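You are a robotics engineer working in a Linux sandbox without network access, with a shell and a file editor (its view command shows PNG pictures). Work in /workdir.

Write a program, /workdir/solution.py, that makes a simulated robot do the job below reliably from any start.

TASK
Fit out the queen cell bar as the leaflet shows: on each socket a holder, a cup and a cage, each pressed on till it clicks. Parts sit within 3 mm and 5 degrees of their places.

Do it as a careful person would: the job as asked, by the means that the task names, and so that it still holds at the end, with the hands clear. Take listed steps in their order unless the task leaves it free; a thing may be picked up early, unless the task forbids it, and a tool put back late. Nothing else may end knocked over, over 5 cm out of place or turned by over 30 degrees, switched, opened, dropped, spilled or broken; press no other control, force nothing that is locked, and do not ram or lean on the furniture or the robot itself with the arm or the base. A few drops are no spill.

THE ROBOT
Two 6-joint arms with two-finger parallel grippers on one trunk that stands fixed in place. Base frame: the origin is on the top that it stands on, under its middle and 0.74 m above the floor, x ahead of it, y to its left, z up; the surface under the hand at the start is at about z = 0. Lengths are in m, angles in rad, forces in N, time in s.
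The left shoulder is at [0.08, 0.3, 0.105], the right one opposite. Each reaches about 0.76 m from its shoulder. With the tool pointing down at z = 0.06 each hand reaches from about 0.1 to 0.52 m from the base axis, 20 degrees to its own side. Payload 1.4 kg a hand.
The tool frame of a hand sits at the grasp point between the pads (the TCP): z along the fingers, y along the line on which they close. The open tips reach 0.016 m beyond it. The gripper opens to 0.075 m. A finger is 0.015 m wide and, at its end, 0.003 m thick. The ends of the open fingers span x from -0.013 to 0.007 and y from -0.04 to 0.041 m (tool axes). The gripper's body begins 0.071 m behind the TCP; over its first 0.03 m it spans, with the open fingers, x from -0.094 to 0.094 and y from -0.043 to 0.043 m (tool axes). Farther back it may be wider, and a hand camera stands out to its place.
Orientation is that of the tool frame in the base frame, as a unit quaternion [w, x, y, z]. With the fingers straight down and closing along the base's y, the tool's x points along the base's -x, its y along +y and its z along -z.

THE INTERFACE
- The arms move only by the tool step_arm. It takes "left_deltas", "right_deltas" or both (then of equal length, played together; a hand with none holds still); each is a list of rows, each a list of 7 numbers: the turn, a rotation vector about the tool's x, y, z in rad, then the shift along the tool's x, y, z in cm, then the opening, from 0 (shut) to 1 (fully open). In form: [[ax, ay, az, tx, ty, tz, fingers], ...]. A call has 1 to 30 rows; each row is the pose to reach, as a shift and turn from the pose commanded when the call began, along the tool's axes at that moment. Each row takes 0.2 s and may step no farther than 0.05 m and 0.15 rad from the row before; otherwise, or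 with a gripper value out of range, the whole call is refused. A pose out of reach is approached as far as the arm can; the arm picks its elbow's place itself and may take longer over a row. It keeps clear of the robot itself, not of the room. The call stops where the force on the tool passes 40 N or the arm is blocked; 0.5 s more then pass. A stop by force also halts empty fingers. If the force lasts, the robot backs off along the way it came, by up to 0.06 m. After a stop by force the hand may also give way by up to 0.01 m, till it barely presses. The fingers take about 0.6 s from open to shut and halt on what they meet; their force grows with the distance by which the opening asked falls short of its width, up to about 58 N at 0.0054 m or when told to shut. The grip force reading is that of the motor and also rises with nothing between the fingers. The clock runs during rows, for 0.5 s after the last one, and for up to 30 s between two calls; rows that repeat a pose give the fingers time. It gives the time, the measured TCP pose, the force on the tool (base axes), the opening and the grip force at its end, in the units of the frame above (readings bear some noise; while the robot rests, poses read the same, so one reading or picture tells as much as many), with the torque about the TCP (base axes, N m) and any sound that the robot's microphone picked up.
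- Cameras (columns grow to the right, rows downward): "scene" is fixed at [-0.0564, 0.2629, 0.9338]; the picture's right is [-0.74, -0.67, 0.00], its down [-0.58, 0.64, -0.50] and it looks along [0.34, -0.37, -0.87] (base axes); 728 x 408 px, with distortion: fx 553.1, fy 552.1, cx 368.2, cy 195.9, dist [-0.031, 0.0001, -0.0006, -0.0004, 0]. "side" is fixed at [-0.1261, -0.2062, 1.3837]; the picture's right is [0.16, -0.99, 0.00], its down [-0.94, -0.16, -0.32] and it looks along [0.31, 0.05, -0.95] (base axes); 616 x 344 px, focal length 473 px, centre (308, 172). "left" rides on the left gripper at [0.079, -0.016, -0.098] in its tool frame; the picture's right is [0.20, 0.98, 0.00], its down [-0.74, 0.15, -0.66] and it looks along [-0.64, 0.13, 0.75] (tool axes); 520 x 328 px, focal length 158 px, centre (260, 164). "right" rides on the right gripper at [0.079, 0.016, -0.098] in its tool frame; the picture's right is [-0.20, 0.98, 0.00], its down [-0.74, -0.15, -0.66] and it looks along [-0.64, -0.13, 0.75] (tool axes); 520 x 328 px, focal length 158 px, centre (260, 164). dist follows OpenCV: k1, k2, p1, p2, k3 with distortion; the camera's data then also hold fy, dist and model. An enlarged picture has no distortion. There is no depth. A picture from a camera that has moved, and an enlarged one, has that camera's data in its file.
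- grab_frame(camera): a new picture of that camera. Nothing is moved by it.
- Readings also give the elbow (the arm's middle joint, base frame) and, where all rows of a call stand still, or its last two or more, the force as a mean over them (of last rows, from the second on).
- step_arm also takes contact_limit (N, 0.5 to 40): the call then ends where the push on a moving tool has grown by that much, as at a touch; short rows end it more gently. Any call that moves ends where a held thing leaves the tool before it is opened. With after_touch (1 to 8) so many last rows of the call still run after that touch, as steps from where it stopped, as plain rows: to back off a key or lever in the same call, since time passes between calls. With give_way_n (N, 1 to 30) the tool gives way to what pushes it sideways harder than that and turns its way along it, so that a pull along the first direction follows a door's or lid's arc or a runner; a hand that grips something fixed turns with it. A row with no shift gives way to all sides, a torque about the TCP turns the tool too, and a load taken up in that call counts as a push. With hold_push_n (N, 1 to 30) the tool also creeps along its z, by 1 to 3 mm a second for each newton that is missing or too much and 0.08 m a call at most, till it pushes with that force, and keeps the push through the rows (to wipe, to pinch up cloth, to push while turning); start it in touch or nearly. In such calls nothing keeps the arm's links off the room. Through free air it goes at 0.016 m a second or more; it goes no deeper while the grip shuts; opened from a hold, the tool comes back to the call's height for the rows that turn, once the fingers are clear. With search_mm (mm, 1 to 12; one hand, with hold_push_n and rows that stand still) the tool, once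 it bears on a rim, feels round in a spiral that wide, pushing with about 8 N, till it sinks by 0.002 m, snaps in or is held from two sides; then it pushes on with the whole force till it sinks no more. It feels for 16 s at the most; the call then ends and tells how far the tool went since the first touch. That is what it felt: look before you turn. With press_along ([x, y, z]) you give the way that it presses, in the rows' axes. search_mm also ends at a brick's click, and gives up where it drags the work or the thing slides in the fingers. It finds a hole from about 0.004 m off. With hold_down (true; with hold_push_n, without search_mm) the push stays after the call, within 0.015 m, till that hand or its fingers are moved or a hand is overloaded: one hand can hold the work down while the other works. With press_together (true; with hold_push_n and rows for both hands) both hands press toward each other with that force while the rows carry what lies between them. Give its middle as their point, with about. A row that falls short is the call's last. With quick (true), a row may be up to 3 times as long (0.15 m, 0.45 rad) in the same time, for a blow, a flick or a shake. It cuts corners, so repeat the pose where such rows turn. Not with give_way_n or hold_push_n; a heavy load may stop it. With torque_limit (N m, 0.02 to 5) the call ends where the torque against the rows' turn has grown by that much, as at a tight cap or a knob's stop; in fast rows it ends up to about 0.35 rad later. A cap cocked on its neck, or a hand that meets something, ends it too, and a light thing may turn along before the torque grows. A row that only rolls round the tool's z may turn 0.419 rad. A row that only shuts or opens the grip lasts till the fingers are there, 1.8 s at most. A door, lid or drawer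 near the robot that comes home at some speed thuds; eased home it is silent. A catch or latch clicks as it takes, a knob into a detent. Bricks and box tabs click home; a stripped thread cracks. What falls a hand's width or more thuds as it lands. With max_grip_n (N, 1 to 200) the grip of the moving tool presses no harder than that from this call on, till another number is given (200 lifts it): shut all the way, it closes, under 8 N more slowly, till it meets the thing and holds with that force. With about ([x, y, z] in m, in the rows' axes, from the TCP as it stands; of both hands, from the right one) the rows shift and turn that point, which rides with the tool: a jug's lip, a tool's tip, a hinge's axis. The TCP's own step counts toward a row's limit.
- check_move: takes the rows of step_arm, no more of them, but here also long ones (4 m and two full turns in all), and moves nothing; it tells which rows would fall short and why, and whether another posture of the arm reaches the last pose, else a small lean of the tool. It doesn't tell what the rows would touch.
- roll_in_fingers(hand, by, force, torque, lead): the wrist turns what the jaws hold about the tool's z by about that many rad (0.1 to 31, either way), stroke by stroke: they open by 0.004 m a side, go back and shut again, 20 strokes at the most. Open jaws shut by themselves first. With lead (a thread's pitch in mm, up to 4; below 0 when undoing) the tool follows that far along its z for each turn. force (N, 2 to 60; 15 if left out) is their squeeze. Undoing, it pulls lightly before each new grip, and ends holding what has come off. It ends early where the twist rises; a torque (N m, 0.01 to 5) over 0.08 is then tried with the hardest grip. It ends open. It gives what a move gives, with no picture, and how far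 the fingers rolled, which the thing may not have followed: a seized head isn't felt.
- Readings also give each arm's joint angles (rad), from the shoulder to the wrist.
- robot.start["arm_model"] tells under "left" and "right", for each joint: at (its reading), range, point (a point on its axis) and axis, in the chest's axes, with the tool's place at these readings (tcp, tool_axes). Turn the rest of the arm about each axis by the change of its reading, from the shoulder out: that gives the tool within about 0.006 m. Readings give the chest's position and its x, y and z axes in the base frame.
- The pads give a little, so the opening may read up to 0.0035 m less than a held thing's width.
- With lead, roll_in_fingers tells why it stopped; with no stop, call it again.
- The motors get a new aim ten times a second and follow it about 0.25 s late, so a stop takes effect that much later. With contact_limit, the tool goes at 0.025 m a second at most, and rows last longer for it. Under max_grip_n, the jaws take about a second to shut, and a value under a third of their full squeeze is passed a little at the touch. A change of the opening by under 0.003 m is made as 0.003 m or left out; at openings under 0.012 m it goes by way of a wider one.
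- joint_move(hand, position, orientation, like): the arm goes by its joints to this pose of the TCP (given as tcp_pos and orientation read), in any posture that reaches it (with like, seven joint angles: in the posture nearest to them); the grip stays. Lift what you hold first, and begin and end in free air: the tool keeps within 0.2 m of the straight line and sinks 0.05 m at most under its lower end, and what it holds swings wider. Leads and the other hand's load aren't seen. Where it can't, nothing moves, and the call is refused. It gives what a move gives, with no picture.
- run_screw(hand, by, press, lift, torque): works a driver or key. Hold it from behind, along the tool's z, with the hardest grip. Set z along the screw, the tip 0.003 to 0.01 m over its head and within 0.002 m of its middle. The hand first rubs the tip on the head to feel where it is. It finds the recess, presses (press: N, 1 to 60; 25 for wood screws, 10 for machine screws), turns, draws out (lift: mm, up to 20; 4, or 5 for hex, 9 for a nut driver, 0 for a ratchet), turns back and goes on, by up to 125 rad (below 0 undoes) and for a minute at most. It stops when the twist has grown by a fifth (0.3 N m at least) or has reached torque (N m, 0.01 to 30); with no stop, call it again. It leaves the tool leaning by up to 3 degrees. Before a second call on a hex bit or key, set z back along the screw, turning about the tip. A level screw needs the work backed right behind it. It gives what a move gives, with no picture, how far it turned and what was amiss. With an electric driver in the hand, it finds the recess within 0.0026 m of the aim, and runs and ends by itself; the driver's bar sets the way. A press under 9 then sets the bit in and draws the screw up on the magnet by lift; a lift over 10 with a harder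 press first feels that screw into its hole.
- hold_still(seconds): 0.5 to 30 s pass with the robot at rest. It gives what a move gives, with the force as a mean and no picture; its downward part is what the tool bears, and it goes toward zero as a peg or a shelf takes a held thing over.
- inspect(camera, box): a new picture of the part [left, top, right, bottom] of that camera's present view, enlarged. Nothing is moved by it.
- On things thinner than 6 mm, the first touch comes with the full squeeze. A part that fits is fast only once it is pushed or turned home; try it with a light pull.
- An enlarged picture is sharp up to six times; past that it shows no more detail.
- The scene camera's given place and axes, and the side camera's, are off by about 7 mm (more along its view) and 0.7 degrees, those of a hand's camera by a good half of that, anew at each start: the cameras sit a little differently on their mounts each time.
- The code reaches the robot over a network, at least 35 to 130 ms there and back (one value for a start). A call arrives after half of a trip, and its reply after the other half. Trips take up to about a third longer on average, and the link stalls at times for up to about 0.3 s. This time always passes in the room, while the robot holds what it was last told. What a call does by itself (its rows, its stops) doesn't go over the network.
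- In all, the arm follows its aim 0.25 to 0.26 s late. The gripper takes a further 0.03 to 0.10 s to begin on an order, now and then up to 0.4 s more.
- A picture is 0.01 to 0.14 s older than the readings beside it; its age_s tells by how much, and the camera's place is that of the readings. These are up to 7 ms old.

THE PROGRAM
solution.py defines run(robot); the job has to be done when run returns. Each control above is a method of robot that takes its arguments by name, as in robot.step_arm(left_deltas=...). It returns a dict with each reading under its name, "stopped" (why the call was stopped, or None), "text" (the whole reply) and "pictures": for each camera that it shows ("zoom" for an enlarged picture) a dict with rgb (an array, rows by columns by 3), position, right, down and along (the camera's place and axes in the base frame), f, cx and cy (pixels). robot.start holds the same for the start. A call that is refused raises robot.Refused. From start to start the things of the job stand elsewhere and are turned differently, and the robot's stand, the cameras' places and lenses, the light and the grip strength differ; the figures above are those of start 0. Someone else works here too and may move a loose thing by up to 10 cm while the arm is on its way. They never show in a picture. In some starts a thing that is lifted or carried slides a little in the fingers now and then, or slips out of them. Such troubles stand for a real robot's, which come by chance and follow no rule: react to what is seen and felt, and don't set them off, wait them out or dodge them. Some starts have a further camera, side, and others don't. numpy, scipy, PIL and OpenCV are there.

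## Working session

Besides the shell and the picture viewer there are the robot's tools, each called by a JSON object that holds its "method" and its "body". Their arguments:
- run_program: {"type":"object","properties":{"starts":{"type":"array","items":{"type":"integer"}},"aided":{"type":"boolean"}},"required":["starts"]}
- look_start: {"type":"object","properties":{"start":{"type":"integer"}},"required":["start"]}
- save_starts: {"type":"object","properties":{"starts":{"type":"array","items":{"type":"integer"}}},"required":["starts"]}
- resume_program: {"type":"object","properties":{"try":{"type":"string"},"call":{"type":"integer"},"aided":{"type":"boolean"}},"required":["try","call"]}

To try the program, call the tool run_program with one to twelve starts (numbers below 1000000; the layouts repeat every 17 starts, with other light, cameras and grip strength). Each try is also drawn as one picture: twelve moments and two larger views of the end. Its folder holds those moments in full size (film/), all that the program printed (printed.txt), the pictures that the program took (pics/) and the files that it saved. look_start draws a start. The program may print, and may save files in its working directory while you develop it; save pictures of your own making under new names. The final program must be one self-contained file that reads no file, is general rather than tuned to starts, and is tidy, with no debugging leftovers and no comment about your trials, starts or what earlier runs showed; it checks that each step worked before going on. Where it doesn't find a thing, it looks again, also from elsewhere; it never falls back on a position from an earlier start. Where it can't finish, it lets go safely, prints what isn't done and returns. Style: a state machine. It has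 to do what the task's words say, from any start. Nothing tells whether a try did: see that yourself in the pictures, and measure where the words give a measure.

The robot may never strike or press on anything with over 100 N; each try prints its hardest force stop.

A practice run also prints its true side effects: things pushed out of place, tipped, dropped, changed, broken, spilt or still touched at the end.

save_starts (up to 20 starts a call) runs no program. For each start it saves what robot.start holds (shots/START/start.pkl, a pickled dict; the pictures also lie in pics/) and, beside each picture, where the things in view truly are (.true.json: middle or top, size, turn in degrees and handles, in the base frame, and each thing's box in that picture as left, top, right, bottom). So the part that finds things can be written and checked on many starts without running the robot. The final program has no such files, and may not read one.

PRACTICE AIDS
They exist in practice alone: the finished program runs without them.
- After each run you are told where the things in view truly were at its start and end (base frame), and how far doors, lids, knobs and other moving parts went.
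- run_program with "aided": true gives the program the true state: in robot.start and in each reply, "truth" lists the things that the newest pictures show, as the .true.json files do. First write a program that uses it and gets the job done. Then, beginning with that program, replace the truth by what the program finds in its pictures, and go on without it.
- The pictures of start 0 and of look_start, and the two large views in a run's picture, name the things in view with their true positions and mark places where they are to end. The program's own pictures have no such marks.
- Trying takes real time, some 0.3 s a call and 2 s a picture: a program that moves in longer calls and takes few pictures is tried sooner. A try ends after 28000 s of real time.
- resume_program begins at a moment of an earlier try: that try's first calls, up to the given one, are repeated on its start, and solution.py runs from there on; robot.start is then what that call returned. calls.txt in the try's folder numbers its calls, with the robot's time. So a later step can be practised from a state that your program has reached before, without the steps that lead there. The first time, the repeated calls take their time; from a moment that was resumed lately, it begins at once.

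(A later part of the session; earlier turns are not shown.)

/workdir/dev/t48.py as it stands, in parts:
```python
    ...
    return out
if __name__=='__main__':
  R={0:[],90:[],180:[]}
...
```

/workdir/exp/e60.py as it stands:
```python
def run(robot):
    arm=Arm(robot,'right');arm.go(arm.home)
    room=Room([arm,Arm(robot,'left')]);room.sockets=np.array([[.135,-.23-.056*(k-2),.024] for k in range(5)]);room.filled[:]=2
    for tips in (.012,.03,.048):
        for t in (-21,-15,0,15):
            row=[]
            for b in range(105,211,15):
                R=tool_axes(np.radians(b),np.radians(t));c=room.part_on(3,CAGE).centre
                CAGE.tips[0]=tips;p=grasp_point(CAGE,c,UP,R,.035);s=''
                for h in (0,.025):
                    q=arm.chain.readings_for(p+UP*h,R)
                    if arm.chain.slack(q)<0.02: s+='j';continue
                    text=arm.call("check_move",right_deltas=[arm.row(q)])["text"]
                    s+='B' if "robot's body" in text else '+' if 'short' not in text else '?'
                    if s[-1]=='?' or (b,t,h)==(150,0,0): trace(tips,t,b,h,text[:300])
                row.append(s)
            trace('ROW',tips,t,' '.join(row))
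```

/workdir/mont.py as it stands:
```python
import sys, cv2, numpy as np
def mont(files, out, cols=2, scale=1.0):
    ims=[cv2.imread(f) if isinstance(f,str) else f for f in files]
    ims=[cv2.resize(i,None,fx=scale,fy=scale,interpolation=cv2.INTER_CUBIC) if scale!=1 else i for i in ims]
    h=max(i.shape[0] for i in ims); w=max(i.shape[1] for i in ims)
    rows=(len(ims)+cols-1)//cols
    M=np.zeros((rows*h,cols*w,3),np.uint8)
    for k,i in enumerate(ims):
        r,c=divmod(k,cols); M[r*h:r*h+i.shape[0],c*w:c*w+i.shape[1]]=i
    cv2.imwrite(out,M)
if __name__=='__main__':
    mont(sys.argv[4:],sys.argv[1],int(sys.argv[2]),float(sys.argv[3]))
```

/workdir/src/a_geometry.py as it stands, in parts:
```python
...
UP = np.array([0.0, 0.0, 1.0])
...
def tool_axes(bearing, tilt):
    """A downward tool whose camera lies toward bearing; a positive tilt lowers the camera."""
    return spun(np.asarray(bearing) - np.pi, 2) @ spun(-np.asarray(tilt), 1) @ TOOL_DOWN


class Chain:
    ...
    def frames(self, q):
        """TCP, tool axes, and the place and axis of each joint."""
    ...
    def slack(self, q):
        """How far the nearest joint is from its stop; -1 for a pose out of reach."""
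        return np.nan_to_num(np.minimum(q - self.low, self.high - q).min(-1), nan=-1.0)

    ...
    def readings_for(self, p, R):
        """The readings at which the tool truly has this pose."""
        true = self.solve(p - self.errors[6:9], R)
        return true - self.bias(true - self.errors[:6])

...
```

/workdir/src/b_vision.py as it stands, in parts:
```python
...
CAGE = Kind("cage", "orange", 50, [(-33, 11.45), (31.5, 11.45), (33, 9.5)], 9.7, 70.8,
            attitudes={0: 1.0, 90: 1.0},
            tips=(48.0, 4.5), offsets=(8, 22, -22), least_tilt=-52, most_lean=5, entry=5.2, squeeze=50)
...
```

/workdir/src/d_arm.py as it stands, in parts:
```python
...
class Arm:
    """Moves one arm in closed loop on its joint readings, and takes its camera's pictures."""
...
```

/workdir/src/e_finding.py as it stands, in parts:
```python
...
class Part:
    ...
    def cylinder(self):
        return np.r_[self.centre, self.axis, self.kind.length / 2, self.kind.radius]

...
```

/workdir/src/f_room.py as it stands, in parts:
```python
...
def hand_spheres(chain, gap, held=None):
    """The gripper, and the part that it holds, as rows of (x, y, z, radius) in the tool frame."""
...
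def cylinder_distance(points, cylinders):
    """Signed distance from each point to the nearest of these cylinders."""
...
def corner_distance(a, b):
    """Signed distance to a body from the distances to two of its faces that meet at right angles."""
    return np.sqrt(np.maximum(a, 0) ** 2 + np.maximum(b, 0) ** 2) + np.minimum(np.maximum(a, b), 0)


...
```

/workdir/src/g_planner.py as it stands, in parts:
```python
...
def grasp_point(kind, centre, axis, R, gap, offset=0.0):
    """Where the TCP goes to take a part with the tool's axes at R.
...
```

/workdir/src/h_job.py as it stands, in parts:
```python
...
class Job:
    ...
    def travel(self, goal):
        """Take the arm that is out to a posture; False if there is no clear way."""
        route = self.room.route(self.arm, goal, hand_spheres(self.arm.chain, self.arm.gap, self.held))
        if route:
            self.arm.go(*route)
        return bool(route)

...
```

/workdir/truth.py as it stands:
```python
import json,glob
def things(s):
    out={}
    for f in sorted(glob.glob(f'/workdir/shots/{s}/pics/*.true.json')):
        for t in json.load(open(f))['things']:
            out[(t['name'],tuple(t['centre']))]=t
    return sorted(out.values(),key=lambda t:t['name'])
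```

```bash
cd /workdir/dev; cat > t53.py <<'EOF'
from common import *
import re
def load():
    Q=[];Y=[];T=Counter()
    for s in (3,0):
        st,out=pickle.load(open(f'/workdir/runs/023_start{s}/self.pkl','rb'))
        for q,t in out:
            T[re.sub(r'[-\d.]+','#',t)[:230]]+=1
            y=0 if 'short' not in t else 1 if "robot's body" in t and 'no clear' in t else -1
            if y>=0: Q.append(q);Y.append(y)
    class Rb: start=st
    return np.array(Q),np.array(Y),Arm(Rb,'right'),T
if __name__=='__main__':
    Q,Y,arm,T=load()
    for t,n in T.most_common(8): print(n,t)
    p,R,J,_=arm.chain.frames(Q);S=hand_spheres(arm.chain,.035)
    hand=p[:,None]+S[:,:3]@R.swapaxes(1,2)
    base=cylinder_distance(hand,[cylinder(arm.chain.base,arm.chain.base+UP*.15,.043)])-S[:,3]
    beam=cylinder_distance(hand,[cylinder(np.array([0.005, -0.3, 0.035]), np.array([0.005, 0.3, 0.035]), 0.025)])-S[:,3]
    up=(J[:,2]-J[:,1])[:,None];off=hand-J[:,1:2];sh=np.clip((off*up).sum(-1,keepdims=True)/(up**2).sum(-1,keepdims=True),0,1)
    own=np.linalg.norm(off-sh*up,axis=-1)-.035-S[:,3]
    D=np.stack([base,beam,own]);m=D.min((0,2));which=D.min(2).argmin(0);sp=D.min(0).argmin(1)
    print(J[0,:2]*1e3)
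    for w,nm in enumerate(('base','beam','upper')):
        for lo,hi,g in ((0,36,'finger'),(36,48,'body'),(48,55,'motor'),(55,58,'camera')):
            s=(which==w)&(sp>=lo)&(sp<hi)
            print(nm,g,' '.join('%d:%d/%d'%(e,Y[s&(m*1e3>=e)&(m*1e3<e+5)].sum(),(s&(m*1e3>=e)&(m*1e3<e+5)).sum()) for e in range(-30,20,5)))
EOF
python3 t53.py
```

```text
592 right hand would fall short: row # (row #: the arm would meet the robot's body; short by # m and # rad; no clear posture reaches the last pose from here)
530 every row is in reach
429 right hand would fall short: row # (row #: the arm would meet the robot's body; short by # m and # rad; no clear posture reaches the last pose from here; it does with the tool turned by [#, #, #] rad about the base axes)
164 right hand would fall short: row # (row #: the arm would meet the robot's body; short by # m and # rad; another posture of the arm reaches the last pose)
39 right hand would fall short: row # (row #: joint # at its end (# is at the shoulder); short by # m and # rad; another posture of the arm reaches the last pose)
24 right hand would fall short: row # (row #: joint # at its end (# is at the shoulder); short by # m and # rad; no clear posture reaches the last pose from here)
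20 right hand would fall short: row # (row #: joint # at its end (# is at the shoulder); short by # m and # rad; no clear posture reaches the last pose from here; it does with the tool turned by [#, #, #] rad about the base axes)
1 right hand would fall short: row # (row #: joint #, # at its end (# is at the shoulder); short by # m and # rad; no clear posture reaches the last pose from here)
[[  60.   -300.1     0.  ]
 [  72.93 -284.84  105.2 ]]
base finger -30:1/1 -25:0/0 -20:1/1 -15:3/3 -10:5/5 -5:4/4 0:3/4 5:1/1 10:2/11 15:0/5
base body -30:9/9 -25:10/10 -20:5/5 -15:14/14 -10:7/7 -5:9/10 0:8/8 5:11/12 10:3/8 15:0/9
base motor -30:0/0 -25:1/1 -20:0/0 -15:0/0 -10:0/0 -5:0/0 0:0/0 5:0/1 10:0/1 15:0/0
base camera -30:18/18 -25:23/23 -20:15/16 -15:15/15 -10:11/16 -5:7/16 0:8/11 5:4/18 10:1/14 15:2/24
beam finger -30:16/16 -25:14/16 -20:13/17 -15:18/22 -10:10/17 -5:7/14 0:9/15 5:9/15 10:6/13 15:2/16
beam body -30:0/0 -25:2/2 -20:1/1 -15:0/1 -10:0/0 -5:1/3 0:0/1 5:1/1 10:0/1 15:0/0
beam motor -30:0/0 -25:0/0 -20:0/0 -15:0/0 -10:0/0 -5:0/0 0:0/0 5:0/0 10:0/0 15:0/0
beam camera -30:0/0 -25:0/0 -20:0/0 -15:0/1 -10:0/0 -5:0/0 0:0/1 5:0/0 10:0/1 15:0/1
upper finger -30:13/13 -25:23/23 -20:16/16 -15:28/28 -10:17/17 -5:31/31 0:16/16 5:18/18 10:11/19 15:1/16
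upper body -30:27/27 -25:24/24 -20:29/29 -15:32/32 -10:28/28 -5:24/24 0:23/23 5:17/21 10:18/27 15:23/41
upper motor -30:4/4 -25:3/3 -20:8/8 -15:4/4 -10:2/2 -5:7/7 0:4/4 5:4/5 10:0/3 15:0/2
upper camera -30:35/35 -25:50/50 -20:54/54 -15:45/54 -10:28/51 -5:23/48 0:9/45 5:0/38 10:2/46 15:0/51
```

```bash
cd /workdir/dev; cat > t54.py <<'EOF'
from t53 import *
from scipy.optimize import minimize
Q,Y,arm,T=load()
p,R,J,AX=arm.chain.frames(Q);S0=hand_spheres(arm.chain,.035)
names='ru rb hb rs ws bx bz rbeam cx cy cz rc r2 r3 rbody'.split()
x0=np.array([45,53,150,40,20,5,35,28,87,17,-107,12,15,22,10.])
def model(x,parts=False):
    ru,rb,hb,rs,ws,bx,bz,rbeam,cx,cy,cz,rc,r2,r3,rbody=x/1e3
    S=S0.copy();S[55]=[cx,cy,cz,rc];S[56,3]=r2;S[57,3]=r3;S[36:48,3]=rbody
    hand=p[:,None]+S[:,:3]@R.swapaxes(1,2)
    base=cylinder_distance(hand,[cylinder(arm.chain.base,arm.chain.base+UP*hb,rb)])
    beam=cylinder_distance(hand,[cylinder(np.array([bx,-0.3,bz]), np.array([bx,0.3,bz]),rbeam)])
    up=(J[:,2]-J[:,1])[:,None];off=hand-J[:,1:2];sh=np.clip((off*up).sum(-1,keepdims=True)/(up**2).sum(-1,keepdims=True),0,1)
    own=np.linalg.norm(off-sh*up,axis=-1)-ru
    al=(off*AX[:,1:2]).sum(-1);sho=corner_distance(np.sqrt((off**2).sum(-1)-al**2)-rs,np.abs(al)-ws)
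    D=np.stack([base,beam,own,sho])-S[:,3]
    return D if parts else D.min((0,2))*1e3
def loss(x):
    m=model(x);z=np.where(Y,m,-m)/2
    return np.log1p(np.log1p(np.exp(np.clip(z,-30,30)))).sum()+(((x-x0)/15)**2).sum()
r=minimize(loss,x0,method='Powell',options=dict(maxiter=5,xtol=.1))
print(dict(zip(names,r.x.round(1))),r.fun);m=model(r.x)
print(' '.join('%d:%d/%d'%(e,Y[(m>=e)&(m<e+3)].sum(),((m>=e)&(m<e+3)).sum()) for e in range(-21,21,3)))
D=model(r.x,True);w=D.min(2).argmin(0);sp=D.min(0).argmin(1)
print(Counter((int(a),int(b)//6*6 if b<54 else int(b),int(y)) for a,b,y,mm in zip(w,sp,Y,m) if (mm>3 and y) or (mm<-3 and not y)).most_common(10))
EOF
time python3 t54.py
```

```text
{'ru': np.float64(47.2), 'rb': np.float64(57.1), 'hb': np.float64(139.1), 'rs': np.float64(40.0), 'ws': np.float64(20.0), 'bx': np.float64(22.6), 'bz': np.float64(38.2), 'rbeam': np.float64(18.5), 'cx': np.float64(78.1), 'cy': np.float64(19.8), 'cz': np.float64(-122.0), 'rc': np.float64(17.8), 'r2': np.float64(19.1), 'r3': np.float64(18.1), 'rbody': np.float64(14.3)} 249.12481980489528
-21:89/90 -18:91/95 -15:107/112 -12:84/89 -9:72/83 -6:65/87 -3:70/100 0:29/88 3:15/83 6:8/62 9:2/41 12:3/45 15:0/37 18:0/39
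[((2, 55, 1), 10), ((1, 0, 0), 10), ((2, 36, 0), 10), ((1, 0, 1), 8), ((2, 55, 0), 7), ((2, 36, 1), 5), ((1, 12, 0), 5), ((2, 42, 0), 5), ((1, 18, 1), 4), ((1, 6, 0), 3)]
real	0m10.856s
user	0m8.695s
sys	0m2.313s
```

```bash
cd /workdir/dev; cat > t55.py <<'EOF'
from t53 import *
Q,Y,arm,T=load();S=hand_spheres(arm.chain,.035)
def terms(Q):
    p,R,J,_=arm.chain.frames(Q)
    hand=p[:,None]+S[:,:3]@R.swapaxes(1,2)
    base=cylinder_distance(hand,[cylinder(arm.chain.base,arm.chain.base+UP*.15,.043)])-S[:,3]
    up=(J[:,2]-J[:,1])[:,None];off=hand-J[:,1:2];sh=np.clip((off*up).sum(-1,keepdims=True)/(up**2).sum(-1,keepdims=True),0,1)
    own=np.linalg.norm(off-sh*up,axis=-1)-.035-S[:,3]
    return np.c_[base[:,:55].min(1),base[:,55:].min(1),own[:,:55].min(1),own[:,55:].min(1)]*1e3
for tips in (.012,.03,.048):
    for t in (-15,0,15):
        row=[]
        for b in (150,165,172,180,188,195):
            R=tool_axes(np.radians(b),np.radians(t));c=np.array([.135,-.286,.0708]);CAGE.tips[0]=tips;p=grasp_point(CAGE,c,UP,R,.035)
            q=arm.chain.readings_for(np.array([p,p+UP*.025]),R);row.append('%3d %3d %3d %3d j%.2f'%(*terms(q).min(0),arm.chain.slack(q).min()))
        print(tips,'%3d'%t,'|'.join(row))
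EOF
python3 t55.py
```

```text
0.012 -15  17  25   8  11 j0.10| 21  20  13  -2 j0.11| 23  19  16  -9 j0.11| 25  18  18 -17 j0.11| 28  18  21 -23 j0.11| 28  18  21 -28 j0.11
0.012   0   8  13   2  18 j0.15| 17   1  10  -2 j0.16| 22   0  13 -12 j0.16| 25   0  16 -23 j0.16| 25   0  19 -33 j0.17| 25   0  19 -41 j0.17
0.012  15 -10   4  -8  19 j0.15| -3  -4  -1   3 j0.18| -1 -10   1  -6 j0.19|  2 -19   5 -21 j0.19|  5 -25   5 -37 j0.20|  4 -25   5 -51 j0.20
0.03 -15  16  41   5  16 j0.03| 20  37   9   1 j0.03| 23  37  11  -4 j0.03| 25  37  14 -11 j0.03| 28  36  17 -17 j0.03| 27  36  17 -21 j0.03
0.03   0   9  26   4  22 j0.08| 18  18  10   2 j0.09| 22  17  13  -6 j0.09| 25  17  16 -17 j0.10| 25  17  19 -26 j0.10| 25  17  18 -32 j0.10
0.03  15  -3  18  -2  29 j0.09|  0   4   2   9 j0.12|  3  -2   6  -2 j0.13|  6  -6   9 -17 j0.14|  6  -7  13 -32 j0.14|  6  -7  12 -43 j0.14
0.048 -15  16  58   6  20 j-0.04| 20  55  10   6 j-0.04| 22  55  12   0 j-0.04| 25  55  15  -5 j-0.04| 28  55  18 -11 j-0.04| 27  55  17 -14 j-0.04
0.048   0  13  42   5  28 j0.01| 20  36  10   8 j0.02| 24  35  13   0 j0.03| 27  35  16 -10 j0.03| 30  35  19 -18 j0.03| 29  35  18 -23 j0.03
0.048  15   1  31   2  39 j0.04|  7  17   7  15 j0.07| 10  13  10   2 j0.08| 14  11  13 -11 j0.09| 18  10  16 -24 j0.09| 18  10  15 -31 j0.09
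```

```bash
cd /workdir && ls && wc -l src/*.py && cat src/f_room.py
```

```text
build.py
dev
exp
mont.py
pics
runs
shots
solution.py
src
src_bak1
src_bak2
src_bak3
start0
truth.py
v
   219 src/a_geometry.py
   402 src/b_vision.py
   199 src/c_calib.py
   221 src/d_arm.py
   267 src/e_finding.py
   163 src/f_room.py
   246 src/g_planner.py
   488 src/h_job.py
  2205 total


# ---------------------------------------------------------------- the room

def hand_spheres(chain, gap, held=None):
    """The gripper, and the part that it holds, as rows of (x, y, z, radius) in the tool frame."""
    rows = []
    for z in (0.0145, 0.006, -0.004, -0.015, -0.028, -0.045):
        r = finger_thickness(z) / 2
        rows += [(x, side * (gap / 2 + r), z, r)
                 for x in np.linspace(0.007 - r, finger_back(z) + 1.4 * r, 3) for side in (-1, 1)]
    rows += [(x, y, -0.071, 0.010) for x in (0.0, -0.03, -0.06, -0.09) for y in (-0.036, 0.0, 0.036)]
    rows += [(x, y, -0.092, 0.018) for x in (-0.008, -0.08) for y in (-0.026, 0.026)]
    rows += [(-0.044, 0.0, z, 0.036) for z in (-0.105, -0.135, -0.165)]
    camera = np.array([0.087, np.sign(chain.given_mount[0][1]) * 0.017, -0.107])
    rows += [(*camera, 0.025), (0.05, camera[1] / 2, -0.115, 0.022), (0.015, 0.0, -0.115, 0.022)]
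    if held:
        ends = np.linspace(-1, 1, 4) * (held.kind.length / 2 - 0.7 * held.kind.radius)
        rows += [(*(held.centre + held.axis * end), held.kind.radius) for end in ends]
    return np.array(rows)


def cylinder(start, end, radius, overhang=0.0):
    return np.r_[(start + end) / 2, unit(end - start), np.linalg.norm(end - start) / 2 + overhang, radius]


def cylinder_distance(points, cylinders):
    """Signed distance from each point to the nearest of these cylinders."""
    if not len(cylinders):
        return np.ones(points.shape[:-1])
    cylinders, flat = np.array(cylinders, np.float32), points.reshape(-1, 3).astype(np.float32)
    centres, axes = cylinders[:, :3], cylinders[:, 3:6]
    along = axes @ flat.T - (centres * axes).sum(1)[:, None]
    square = (flat ** 2).sum(1) - 2 * centres @ flat.T + (centres ** 2).sum(1)[:, None]
    radial = np.sqrt(np.maximum(square - along ** 2, 0)) - cylinders[:, 7:]
    return corner_distance(radial, np.abs(along) - cylinders[:, 6:7]).min(0).reshape(points.shape[:-1])


def corner_distance(a, b):
    """Signed distance to a body from the distances to two of its faces that meet at right angles."""
    return np.sqrt(np.maximum(a, 0) ** 2 + np.maximum(b, 0) ** 2) + np.minimum(np.maximum(a, b), 0)


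class Room:
    """The bar with what is on it, the loose parts, and all else that the arms keep clear of."""

    LOW = 0.022        # height of the cradle and of other flat things
    LEAN = 1.9         # how steeply the leaflet rises behind its foot
    VOXEL = 0.01

    def __init__(self, arms):
        self.arms, self.loose = arms, []
        self.filled = np.zeros(len(Bar.SOCKETS), int)     # how many parts each socket bears

    def chart(self, free, bar):
        """Take the bar's place, and the obstacles from the cells that were seen to be table."""
        self.bar_axes = spun(np.arctan2(bar.axes[1, 0], bar.axes[0, 0]), 2)
        self.sockets = np.r_[bar.centre[:2], Bar.TOP] + np.outer(Bar.SOCKETS, self.bar_axes[:, 0])
        cells = Plan.points(0.0)
        off_bar = np.abs((cells - bar.centre) @ self.bar_axes)[..., :2] - Bar.CRADLE
        blocked = ((free < 0.5) & (off_bar.max(-1) > 0.006)).astype(np.uint8)
        for part in self.loose:
            Plan.draw(blocked, part.centre, part.axis * part.kind.length / 2, part.kind.radius + 0.008, 0)
        blocked = cv2.morphologyEx(blocked, cv2.MORPH_OPEN, Plan.disc(0.007))
        low = (blocked > 0) | (off_bar.max(-1) < 0.004)
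        self.low = (ndimage.distance_transform_edt(~low) - ndimage.distance_transform_edt(low)) * Plan.CELL

        # What is bulky is tall. Walls go on beside the robot; all else rises from its near edge.
        tall = cv2.morphologyEx(blocked, cv2.MORPH_OPEN, np.ones((33, 33))) > 0
        near = Plan.cell(np.array([0.26, 0.0]))[0]
        tall[:near] = tall[near]
        heights, height = np.zeros(Plan.SHAPE), tall[0] * 1.0
        for row in range(Plan.SHAPE[0]):
            heights[row] = height = (height + self.LEAN * Plan.CELL) * tall[row]
        stride = int(self.VOXEL / Plan.CELL + 0.5)
        heights = ndimage.maximum_filter(heights, (1, 21))[::stride, ::stride]
        self.tall = ndimage.distance_transform_edt(heights[..., None] <= np.arange(55) * self.VOXEL) * self.VOXEL

    def part_on(self, socket, kind):
        return Part(kind, self.sockets[socket] + UP * (kind.seat - Bar.TOP), UP)

    def fitted(self):
        """All that stands on the bar."""
        return [self.part_on(k, kind) for k, count in enumerate(self.filled) for kind in KINDS[:count] or (STUD,)]

    def fixtures(self, arm, socket):
        """The robot's own body, and the stacks on all sockets but the given one."""
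        cylinders = [cylinder(np.array([-0.012, 0.0, 0.0]), np.array([-0.012, 0.0, 0.8]), 0.04),
                     cylinder(np.array([0.005, -0.3, 0.035]), np.array([0.005, 0.3, 0.035]), 0.025)]
        for other in self.arms:
            cylinders.append(cylinder(other.chain.base, other.chain.base + UP * 0.15, 0.043))
            if other is not arm:
                tcp, _, joints, _ = other.chain.true_frames(other.home)
                cylinders += [cylinder(joints[1], joints[2], 0.04, 0.03), cylinder(joints[2], joints[3], 0.045, 0.03),
                              cylinder(joints[3], tcp, 0.1, 0.02)]
        for k, count in enumerate(self.filled):
            top = ((STUD,) + KINDS)[count]
            if k != socket:
                cylinders.append(cylinder(self.sockets[k], self.part_on(k, top).centre + UP * top.length / 2, 0.0115))
        return cylinders

    def distances(self, points, fixtures, ignore=None):
        """From points to the firm things, and to the loose and the low ones."""
        voxels = np.moveaxis(points - np.r_[Plan.CORNER, 0], -1, 0) / self.VOXEL
        firm = ndimage.map_coordinates(self.tall, voxels, order=1, mode="nearest") - 0.008
        parts = [part.cylinder for part in self.loose if part is not ignore]
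        low = corner_distance(self.low[Plan.cell(points)], points[..., 2] - self.LOW)
        return np.minimum(firm, cylinder_distance(points, fixtures)), np.minimum(low, cylinder_distance(points, parts))

    def hiddenness(self, arm, eyes, targets, ignore):
        """From 0 to 1, how much of a part at each target is hidden from each eye."""
        points = targets[:, None] + unit(eyes - targets)[:, None] * np.arange(0.012, 0.09, 0.007)[:, None]
        return ramp(np.minimum(*self.distances(points, self.fixtures(arm, None), ignore)).min(1), 0.003, -0.004)

    def clearances(self, arm, postures, spheres, ignore=None, socket=None):
        """For each posture: the arm's distance to the table, to firm things and to loose ones."""
        fixtures, results = self.fixtures(arm, socket), [np.zeros((3, 0))]
        radii = np.r_[spheres[:, 3], 0.04, 0.04, 0.035, 0.035, 0.04]
        for first in range(0, len(postures), 100):
            p, R, joints, _ = arm.chain.true_frames(postures[first:first + 100])
            hand = p[:, None] + spheres[:, :3] @ R.swapaxes(1, 2)
            links = np.array([[0, 0, 1], [0, 1, 0], [1 / 3, 2 / 3, 0], [2 / 3, 1 / 3, 0], [1, 0, 0]]) @ joints[:, 2:5]
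            points = np.concatenate([hand, links], 1)
            firm, loose = self.distances(points, fixtures, ignore)
            upper, offsets = (joints[:, 2] - joints[:, 1])[:, None], hand - joints[:, 1:2]
            share = np.clip((offsets * upper).sum(-1, keepdims=True) / (upper ** 2).sum(-1, keepdims=True), 0, 1)
            own = np.linalg.norm(offsets - share * upper, axis=-1) - 0.035
            firm[:, :len(spheres)] = np.minimum(firm[:, :len(spheres)], own)
            results.append((np.array([points[..., 2], firm, loose]) - radii).min(-1))
        return np.hstack(results)

    def route(self, arm, goal, spheres):
        """Postures between which the arm goes straight by its joints to goal; None if there is no way."""
        ends = np.array([arm.q, goal])
        at_ends = self.clearances(arm, ends, spheres).min(0)
        weights = np.array([0.35, 0.35, 0.3, 0.2, 0.18, 0.09])     # m of travel for a rad

        def length(a, b):
            return np.linalg.norm((a - b) * weights, axis=-1)

        def safe(a, b, margin):
            steps = np.linspace(0, 1, int(length(a, b).max() / 0.015) + 3)[:, None, None]
            postures = (a + (b - a) * steps).reshape(-1, 6)
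            needed = np.minimum((at_ends[:, None] - 0.004 + 0.25 * length(postures, ends[:, None])).min(0), margin)
            return (self.clearances(arm, postures, spheres).min(0) > needed).reshape(len(steps), -1).all(0)

        if safe(ends[:1], ends[1:], 0.022)[0]:
            return [goal]
        for margin, spread in ((0.022, 0.2), (0.015, 0.35), (0.008, 0.5)):
            stops = []
            for end in ends:
                near = end + RANDOM.normal(0, spread, (250, 6)) * [0.7, 1, 1, 1, 0.7, 1] * RANDOM.uniform(0.4, 1.4, (250, 1))
                near = near[arm.chain.slack(near) > 0.03]
                room = self.clearances(arm, near, spheres).min(0)
                near = near[np.argsort(length(near, end) - 2.5 * np.minimum(room, 0.06))[:30]]
                stops.append(np.vstack([end, near[safe(end[None], near, margin)]]))
            a, b = np.repeat(stops[0], len(stops[1]), 0), np.tile(stops[1], (len(stops[0]), 1))
            order = np.argsort(length(ends[0], a) + length(a, b) + length(b, goal))
            for batch in (order[:10], order[10:40], RANDOM.permutation(order[40:])[:80]):
                good = batch[safe(a[batch], b[batch], margin)] if len(batch) else []
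                if len(good):
                    return [a[good[0]], b[good[0]], goal]
        return None
```

```bash
cd /workdir && cat src/g_planner.py
```

```text
# ---------------------------------------------------------------- choosing picks and puts

BEARINGS = np.arange(24) * np.pi / 12
TILTS = np.radians([0, 15, -15, 30, -28, 44, -38])
TURNING_TILT = TILTS[5]      # a part taken like this is stood up by tilting the tool the other way
HOVER = 0.045


class Stance:
    """A pose of one arm's tool that is approached from straight above."""

    def __init__(self, arm, p, R, gap, cost, socket=None):
        self.arm, self.p, self.R, self.gap, self.cost, self.socket = arm, p, R, gap, cost, socket

    @property
    def rise(self):
        return HOVER if self.socket is None else 0.03

    def posture(self, height):
        return self.arm.chain.readings_for(self.p + UP * height, self.R)

    def hover(self):
        return self.posture(self.rise)


def grasp_point(kind, centre, axis, R, gap, offset=0.0):
    """Where the TCP goes to take a part with the tool's axes at R.

    A lying part is taken offset from its middle, toward the camera.
    """
    x, y = R[..., 0], R[..., 1]
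    down = unit(y * y[..., 2:] - UP)
    slope = (down * x).sum(-1)
    pad = np.interp(slope, [-0.57, 0, 0.57], [-0.004, 0.0005, 0.006])
    corner = np.maximum((0.007 - pad) * slope, (-0.005 - pad) * slope)
    lying = np.minimum(kind.radius - kind.tips[1], kind.radius - 0.0005 - (gap / 2 + 0.002) * np.abs(y[..., 2]))
    depth = np.where(is_standing(axis), kind.length / 2 - kind.tips[0], lying) - corner
    along = axis * (np.sign((axis * x).sum(-1)) * offset * ~is_standing(axis))[..., None]
    return centre + along + down * depth[..., None] - x * pad[..., None] - R[..., 2] * 0.0165


def tilt_for(held, pitch):
    """The tool's tilt at which a held part leans by pitch from upright toward the camera."""
    return wrapped(pitch - np.arctan2(held.axis[0], -held.axis[2]))


class Planner:
    """Finds the cheapest next move for one kind of part, in the room as it is now.

    A part goes onto its socket from a standing start, so one that lies is first stood up on a
    free spot; one that can't be stood up as it lies is first laid down another way.
    """

    STEP = 3.0       # what one more pick and put costs

    def __init__(self, room, kind, shunned, tries):
        self.room, self.kind, self.shunned = room, kind, shunned
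        self.gap = 2 * kind.radius + 0.012
        self.sockets = np.flatnonzero(room.filled == KINDS.index(kind))
        self.reluctance = 4 * self.STEP * (tries[self.sockets] - tries[self.sockets].min())
        grid = np.mgrid[0.11:0.48:0.028, -0.62:0.62:0.028, 0.008:0.009].reshape(3, -1).T
        space = np.minimum(*room.distances(grid, room.fixtures(room.arms[0], None)))
        self.spots = grid[space > 0.022 + kind.length / 3] * [1, 1, 0]
        self.detour = 2.0 * np.linalg.norm(self.spots[:, None] - room.sockets[self.sockets], axis=-1).min(1)

    def rate(self, arm, p, R, gap, rise=HOVER, ignore=None, socket=None, watched=None):
        """The cost of each of these poses, from what it comes near and how well the watched point shows.

        It is infinite where the pose can't be taken.
        """
        postures = arm.chain.readings_for(np.array([p, p + UP * rise]), R)
        slack = arm.chain.slack(postures).min(0)
        cost, reached = np.full(len(p), np.inf), slack > 0.035
        spheres = hand_spheres(arm.chain, gap)
        table, firm, loose = self.room.clearances(arm, postures[0, reached], spheres, ignore, socket)
        cost[reached] = (ramp(slack[reached], 0.2, 0.03) + 1.5 * ramp(firm, 0.02, 0) + ramp(loose, 0.007, 0)
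                         + 8 * ramp(loose, 0, -0.006) + np.where((table > -0.001) & (firm > 0) & (loose > -0.008), 0, np.inf))
        if watched is not None:
            reached = cost < np.inf
            eyes, targets = np.broadcast_arrays(p + R @ arm.chain.mount()[0], watched)
            cost[reached] += 4 * self.STEP * self.room.hiddenness(arm, eyes[reached], targets[reached], ignore)
        for other, posture, barred in self.shunned:
            if other is arm:
                distance = np.linalg.norm(postures[1, reached] - posture, axis=1)
                cost[reached] += (np.where(distance < 0.07, np.inf, np.exp(-(distance / 0.3) ** 2)) if barred
                                  else 3 * np.exp(-(distance / 0.2) ** 2))
        return cost

    def insertion(self, arm, held):
        """The best way to press a held part onto a socket."""
        tilt, best = tilt_for(held, 0.0), Stance(arm, None, None, None, np.inf)
        if not TILTS.min() - 0.1 < tilt < TILTS.max() or abs(held.axis[1]) > 0.1:
            return best
        R = tool_axes(BEARINGS, tilt)
        view = 0.6 * np.abs(heading(BEARINGS) @ self.room.bar_axes[:, 0])
        stances = []
        for socket, reluctance in zip(self.sockets, self.reluctance):
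            p = self.room.part_on(socket, self.kind).centre - R @ held.centre
            cost = self.rate(arm, p, R, self.gap, 0.03, socket=socket) + view + 12 * max(abs(tilt) - 0.07, 0)
            stances.append(Stance(arm, p[cost.argmin()], R[cost.argmin()], self.gap, cost.min() + reluctance, socket))
        best = min(stances, key=lambda stance: stance.cost)
        if self.kind is CAGE and best.cost < np.inf:      # it may have to be tried on every socket
            costs = np.array([stance.cost for stance in stances])[self.reluctance == 0]
            best.cost += np.minimum(np.maximum(costs - best.cost, 0), self.STEP).mean()
        return best

    def usual_grip(self, axis, tilt):
        part, R = Part(self.kind, np.zeros(3), axis), tool_axes(0.0, tilt)
        return part.in_tool(grasp_point(self.kind, part.centre, axis, R, self.gap, self.kind.offsets[0]), R)

    def over_spots(self, arm, held, tilt, spots, picking=True):
        """Poses, by spot and bearing, in which a held part rests on the table; and their costs."""
        R = tool_axes(BEARINGS, tilt)
        p = spots[:, None] + UP * self.kind.lowest(R[0] @ held.axis) - R @ held.centre
        spheres = hand_spheres(arm.chain, self.gap)
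        short = max(0.0, (spheres[:, 3] - spheres[:, :3] @ R[0, 2]).max() - p[0, 0, 2])
        p[..., 2] += short
        watched = (p + R @ held.centre).reshape(-1, 3) if picking else None
        cost = self.rate(arm, p.reshape(-1, 3), np.tile(R, (len(spots), 1, 1)), self.gap, watched=watched).reshape(p.shape[:2])
        return p, R, cost + (150 * short if short < 0.007 else np.inf)

    @cached_property
    def from_standing(self):
        """What it costs to fit a part that stands on each spot."""
        costs = []
        for arm in self.room.arms:
            grips = [self.usual_grip(UP, tilt) for tilt in TILTS]
            fits = np.array([self.insertion(arm, grip).cost for grip in grips])
            picks = {k: self.over_spots(arm, grips[k], TILTS[k], self.spots)[2].min(1) + abs(TILTS[k])
                     for k in np.argsort(fits)[:1 if fits[0] < 2 else 3] if fits[k] < np.inf}
            if picks:
                costs.append(np.min([pick + fits[k] for k, pick in picks.items()], 0))
                if 0 not in picks:
                    costs.append(self.over_spots(arm, grips[0], 0.0, self.spots)[2].min(1) + self.STEP + costs[-1].min())
        return np.min(costs + [np.full(len(self.spots), np.inf)], 0) + self.detour

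    @cached_property
    def from_lying(self):
        """The same for a part that lies on each spot with its top toward each bearing."""
        grip = self.usual_grip(heading(0.0), TURNING_TILT)
        return np.min([self.over_spots(arm, grip, TURNING_TILT, self.spots)[2] + TURNING_TILT
                       + self.standing_up(arm, grip).cost for arm in self.room.arms], 0) + self.detour[:, None]

    def best_spot(self, arm, held, tilt, ahead):
        """The best put on the table at this tilt, given the cost ahead by spot and bearing."""
        best = Stance(arm, None, None, self.gap, np.inf)
        order = np.argsort(ahead.min(1))
        for first in range(0, len(order), 30):
            spots = order[first:first + 30]
            if ahead[spots[0]].min() + self.STEP + 0.3 >= best.cost:
                break
            p, R, cost = self.over_spots(arm, held, tilt, self.spots[spots], picking=False)
            cost += ahead[spots] + self.STEP
            spot, bearing = np.unravel_index(cost.argmin(), cost.shape)
            if cost.min() < best.cost:
                best = Stance(arm, p[spot, bearing], R[bearing], self.gap, cost.min())
        return best

    def standing_tilt(self, held):
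        """The tilt at which to stand a held part on the table, and how far from upright it is then."""
        tilt = np.clip(tilt_for(held, 0.0), self.kind.least_tilt, TURNING_TILT)
        return tilt, angle_between(tool_axes(0.0, tilt) @ held.axis, UP)

    def standing_up(self, arm, held):
        tilt, lean = self.standing_tilt(held)
        if lean > self.kind.most_lean:
            return Stance(arm, None, None, None, np.inf)
        return self.best_spot(arm, held, tilt, self.from_standing[:, None] + 3 * lean)

    def laying_down(self, arm, held):
        tilts = np.radians(np.arange(-38, 45, 2))
        slopes = np.abs((tool_axes(0.0, tilts) @ held.axis)[:, 2])
        k = np.argmin(slopes + 0.02 * np.abs(tilts))
        if slopes[k] > 0.45:
            return Stance(arm, None, None, None, np.inf)
        axis = tool_axes(0.0, tilts[k]) @ held.axis
        turn = int(np.rint(np.arctan2(axis[1], axis[0]) / BEARINGS[1]))
        return self.best_spot(arm, held, tilts[k], np.roll(self.from_lying, -turn, 1))

    def put(self, arm, held, may_insert=True):
        """The best place for a held part; its cost includes all that is still to do with the part."""
        best = self.insertion(arm, held) if may_insert else Stance(arm, None, None, None, np.inf)
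        for steps, way in enumerate((self.standing_up, self.laying_down), 1):
            if best.cost > steps * self.STEP and len(self.spots):
                best = min(best, way(arm, held), key=lambda stance: stance.cost)
        return best

    def grasps(self, arm, part):
        """The ways in which an arm can take a part, the cheapest for each way of holding it."""
        kind, toward = self.kind, np.arctan2(part.axis[1], part.axis[0])
        if is_standing(part.axis):
            families = [(BEARINGS, 2 * kind.radius, 0.0, 0.0, [0.0])]
        else:
            leans = np.radians([0, 10, -10, 18, -18])
            families = [([toward + turn], 2 * kind.radius, offset, 0.6 * (k > 0), leans)
                        for turn in (0, np.pi) for k, offset in enumerate(kind.offsets)]
            if kind is CUP:       # out of a tight place, it is taken by its two faces or by one end
                families.append(([toward + np.pi / 2, toward - np.pi / 2], kind.length, 0.0, 1.5, [0.0]))
                families += [(toward + turn + np.array([0, 0.35, -0.35]), 2 * kind.radius, offset, 2.0, leans)
                             for turn in (0, np.pi) for offset in (0.0065, -0.0065)]
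        stances = []
        for bearings, width, offset, extra, leans in families:
            if extra > 1 and any(stance.cost < extra for stance in stances):
                break
            bearing, lean, tilt = (a.ravel() for a in np.meshgrid(bearings, leans, TILTS))
            R = Rotation.from_rotvec(np.outer(lean, part.axis)).as_matrix() @ tool_axes(bearing, tilt)
            for gap, narrow in ((width + 0.012, 0.0), (width + 0.006, 0.7)):
                p = grasp_point(kind, part.centre, part.axis, R, gap, offset * ((tilt > 0.6) | (kind is CAGE or extra > 0)))
                cost = self.rate(arm, p, R, gap, ignore=part, watched=part.centre)
                cost += np.maximum(tilt, -2 * tilt) + np.abs(lean) * 0.05 / kind.radius
                if not is_standing(part.axis):
                    cost += 2 * np.abs(np.sin(2 * (bearing - toward)))
                    cost += self.STEP * ramp(tilt, 0, -0.5) * (part.evidence < 0.3)     # only an end shows which is its top
                for k in np.arange(len(TILTS)) + len(TILTS) * cost.reshape(-1, len(TILTS)).argmin(0):
                    if cost[k] < np.inf:
                        stances.append(Stance(arm, p[k], R[k], gap, cost[k] + extra + narrow))
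        return stances

    def least_ahead(self, held):
        """A lower bound on what put() costs."""
        tilt, lean = self.standing_tilt(held)
        if lean > self.kind.most_lean:
            return 2 * self.STEP + 1.2
        return min(12 * max(abs(tilt) + lean - 0.07, 0), self.STEP + 0.3 + 3 * lean)

    def pick(self, parts, active):
        """(part, stance) of the best pick, or None; the arm that is out already is preferred."""
        options = []
        for part in parts:
            for arm in self.room.arms:
                for stance in self.grasps(arm, part):
                    stance.cost += 0.5 * (arm is not active) + np.linalg.norm(stance.p - arm.pose()[0])
                    held = part.in_tool(stance.p, stance.R).between_pads()
                    options.append((stance.cost + self.least_ahead(held), part, stance, held))
        best, least, known = None, np.inf, {}
        for bound, part, stance, held in sorted(options, key=lambda option: option[0]):
            if bound + 0.5 > least:
                break
            key = (stance.arm.side, *np.rint(held.axis * 8), np.rint(held.centre @ held.axis / 0.008))
            if key not in known:
                known[key] = self.put(stance.arm, held).cost
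            if stance.cost + known[key] < least:
                best, least = (part, stance), stance.cost + known[key]
        return best
```

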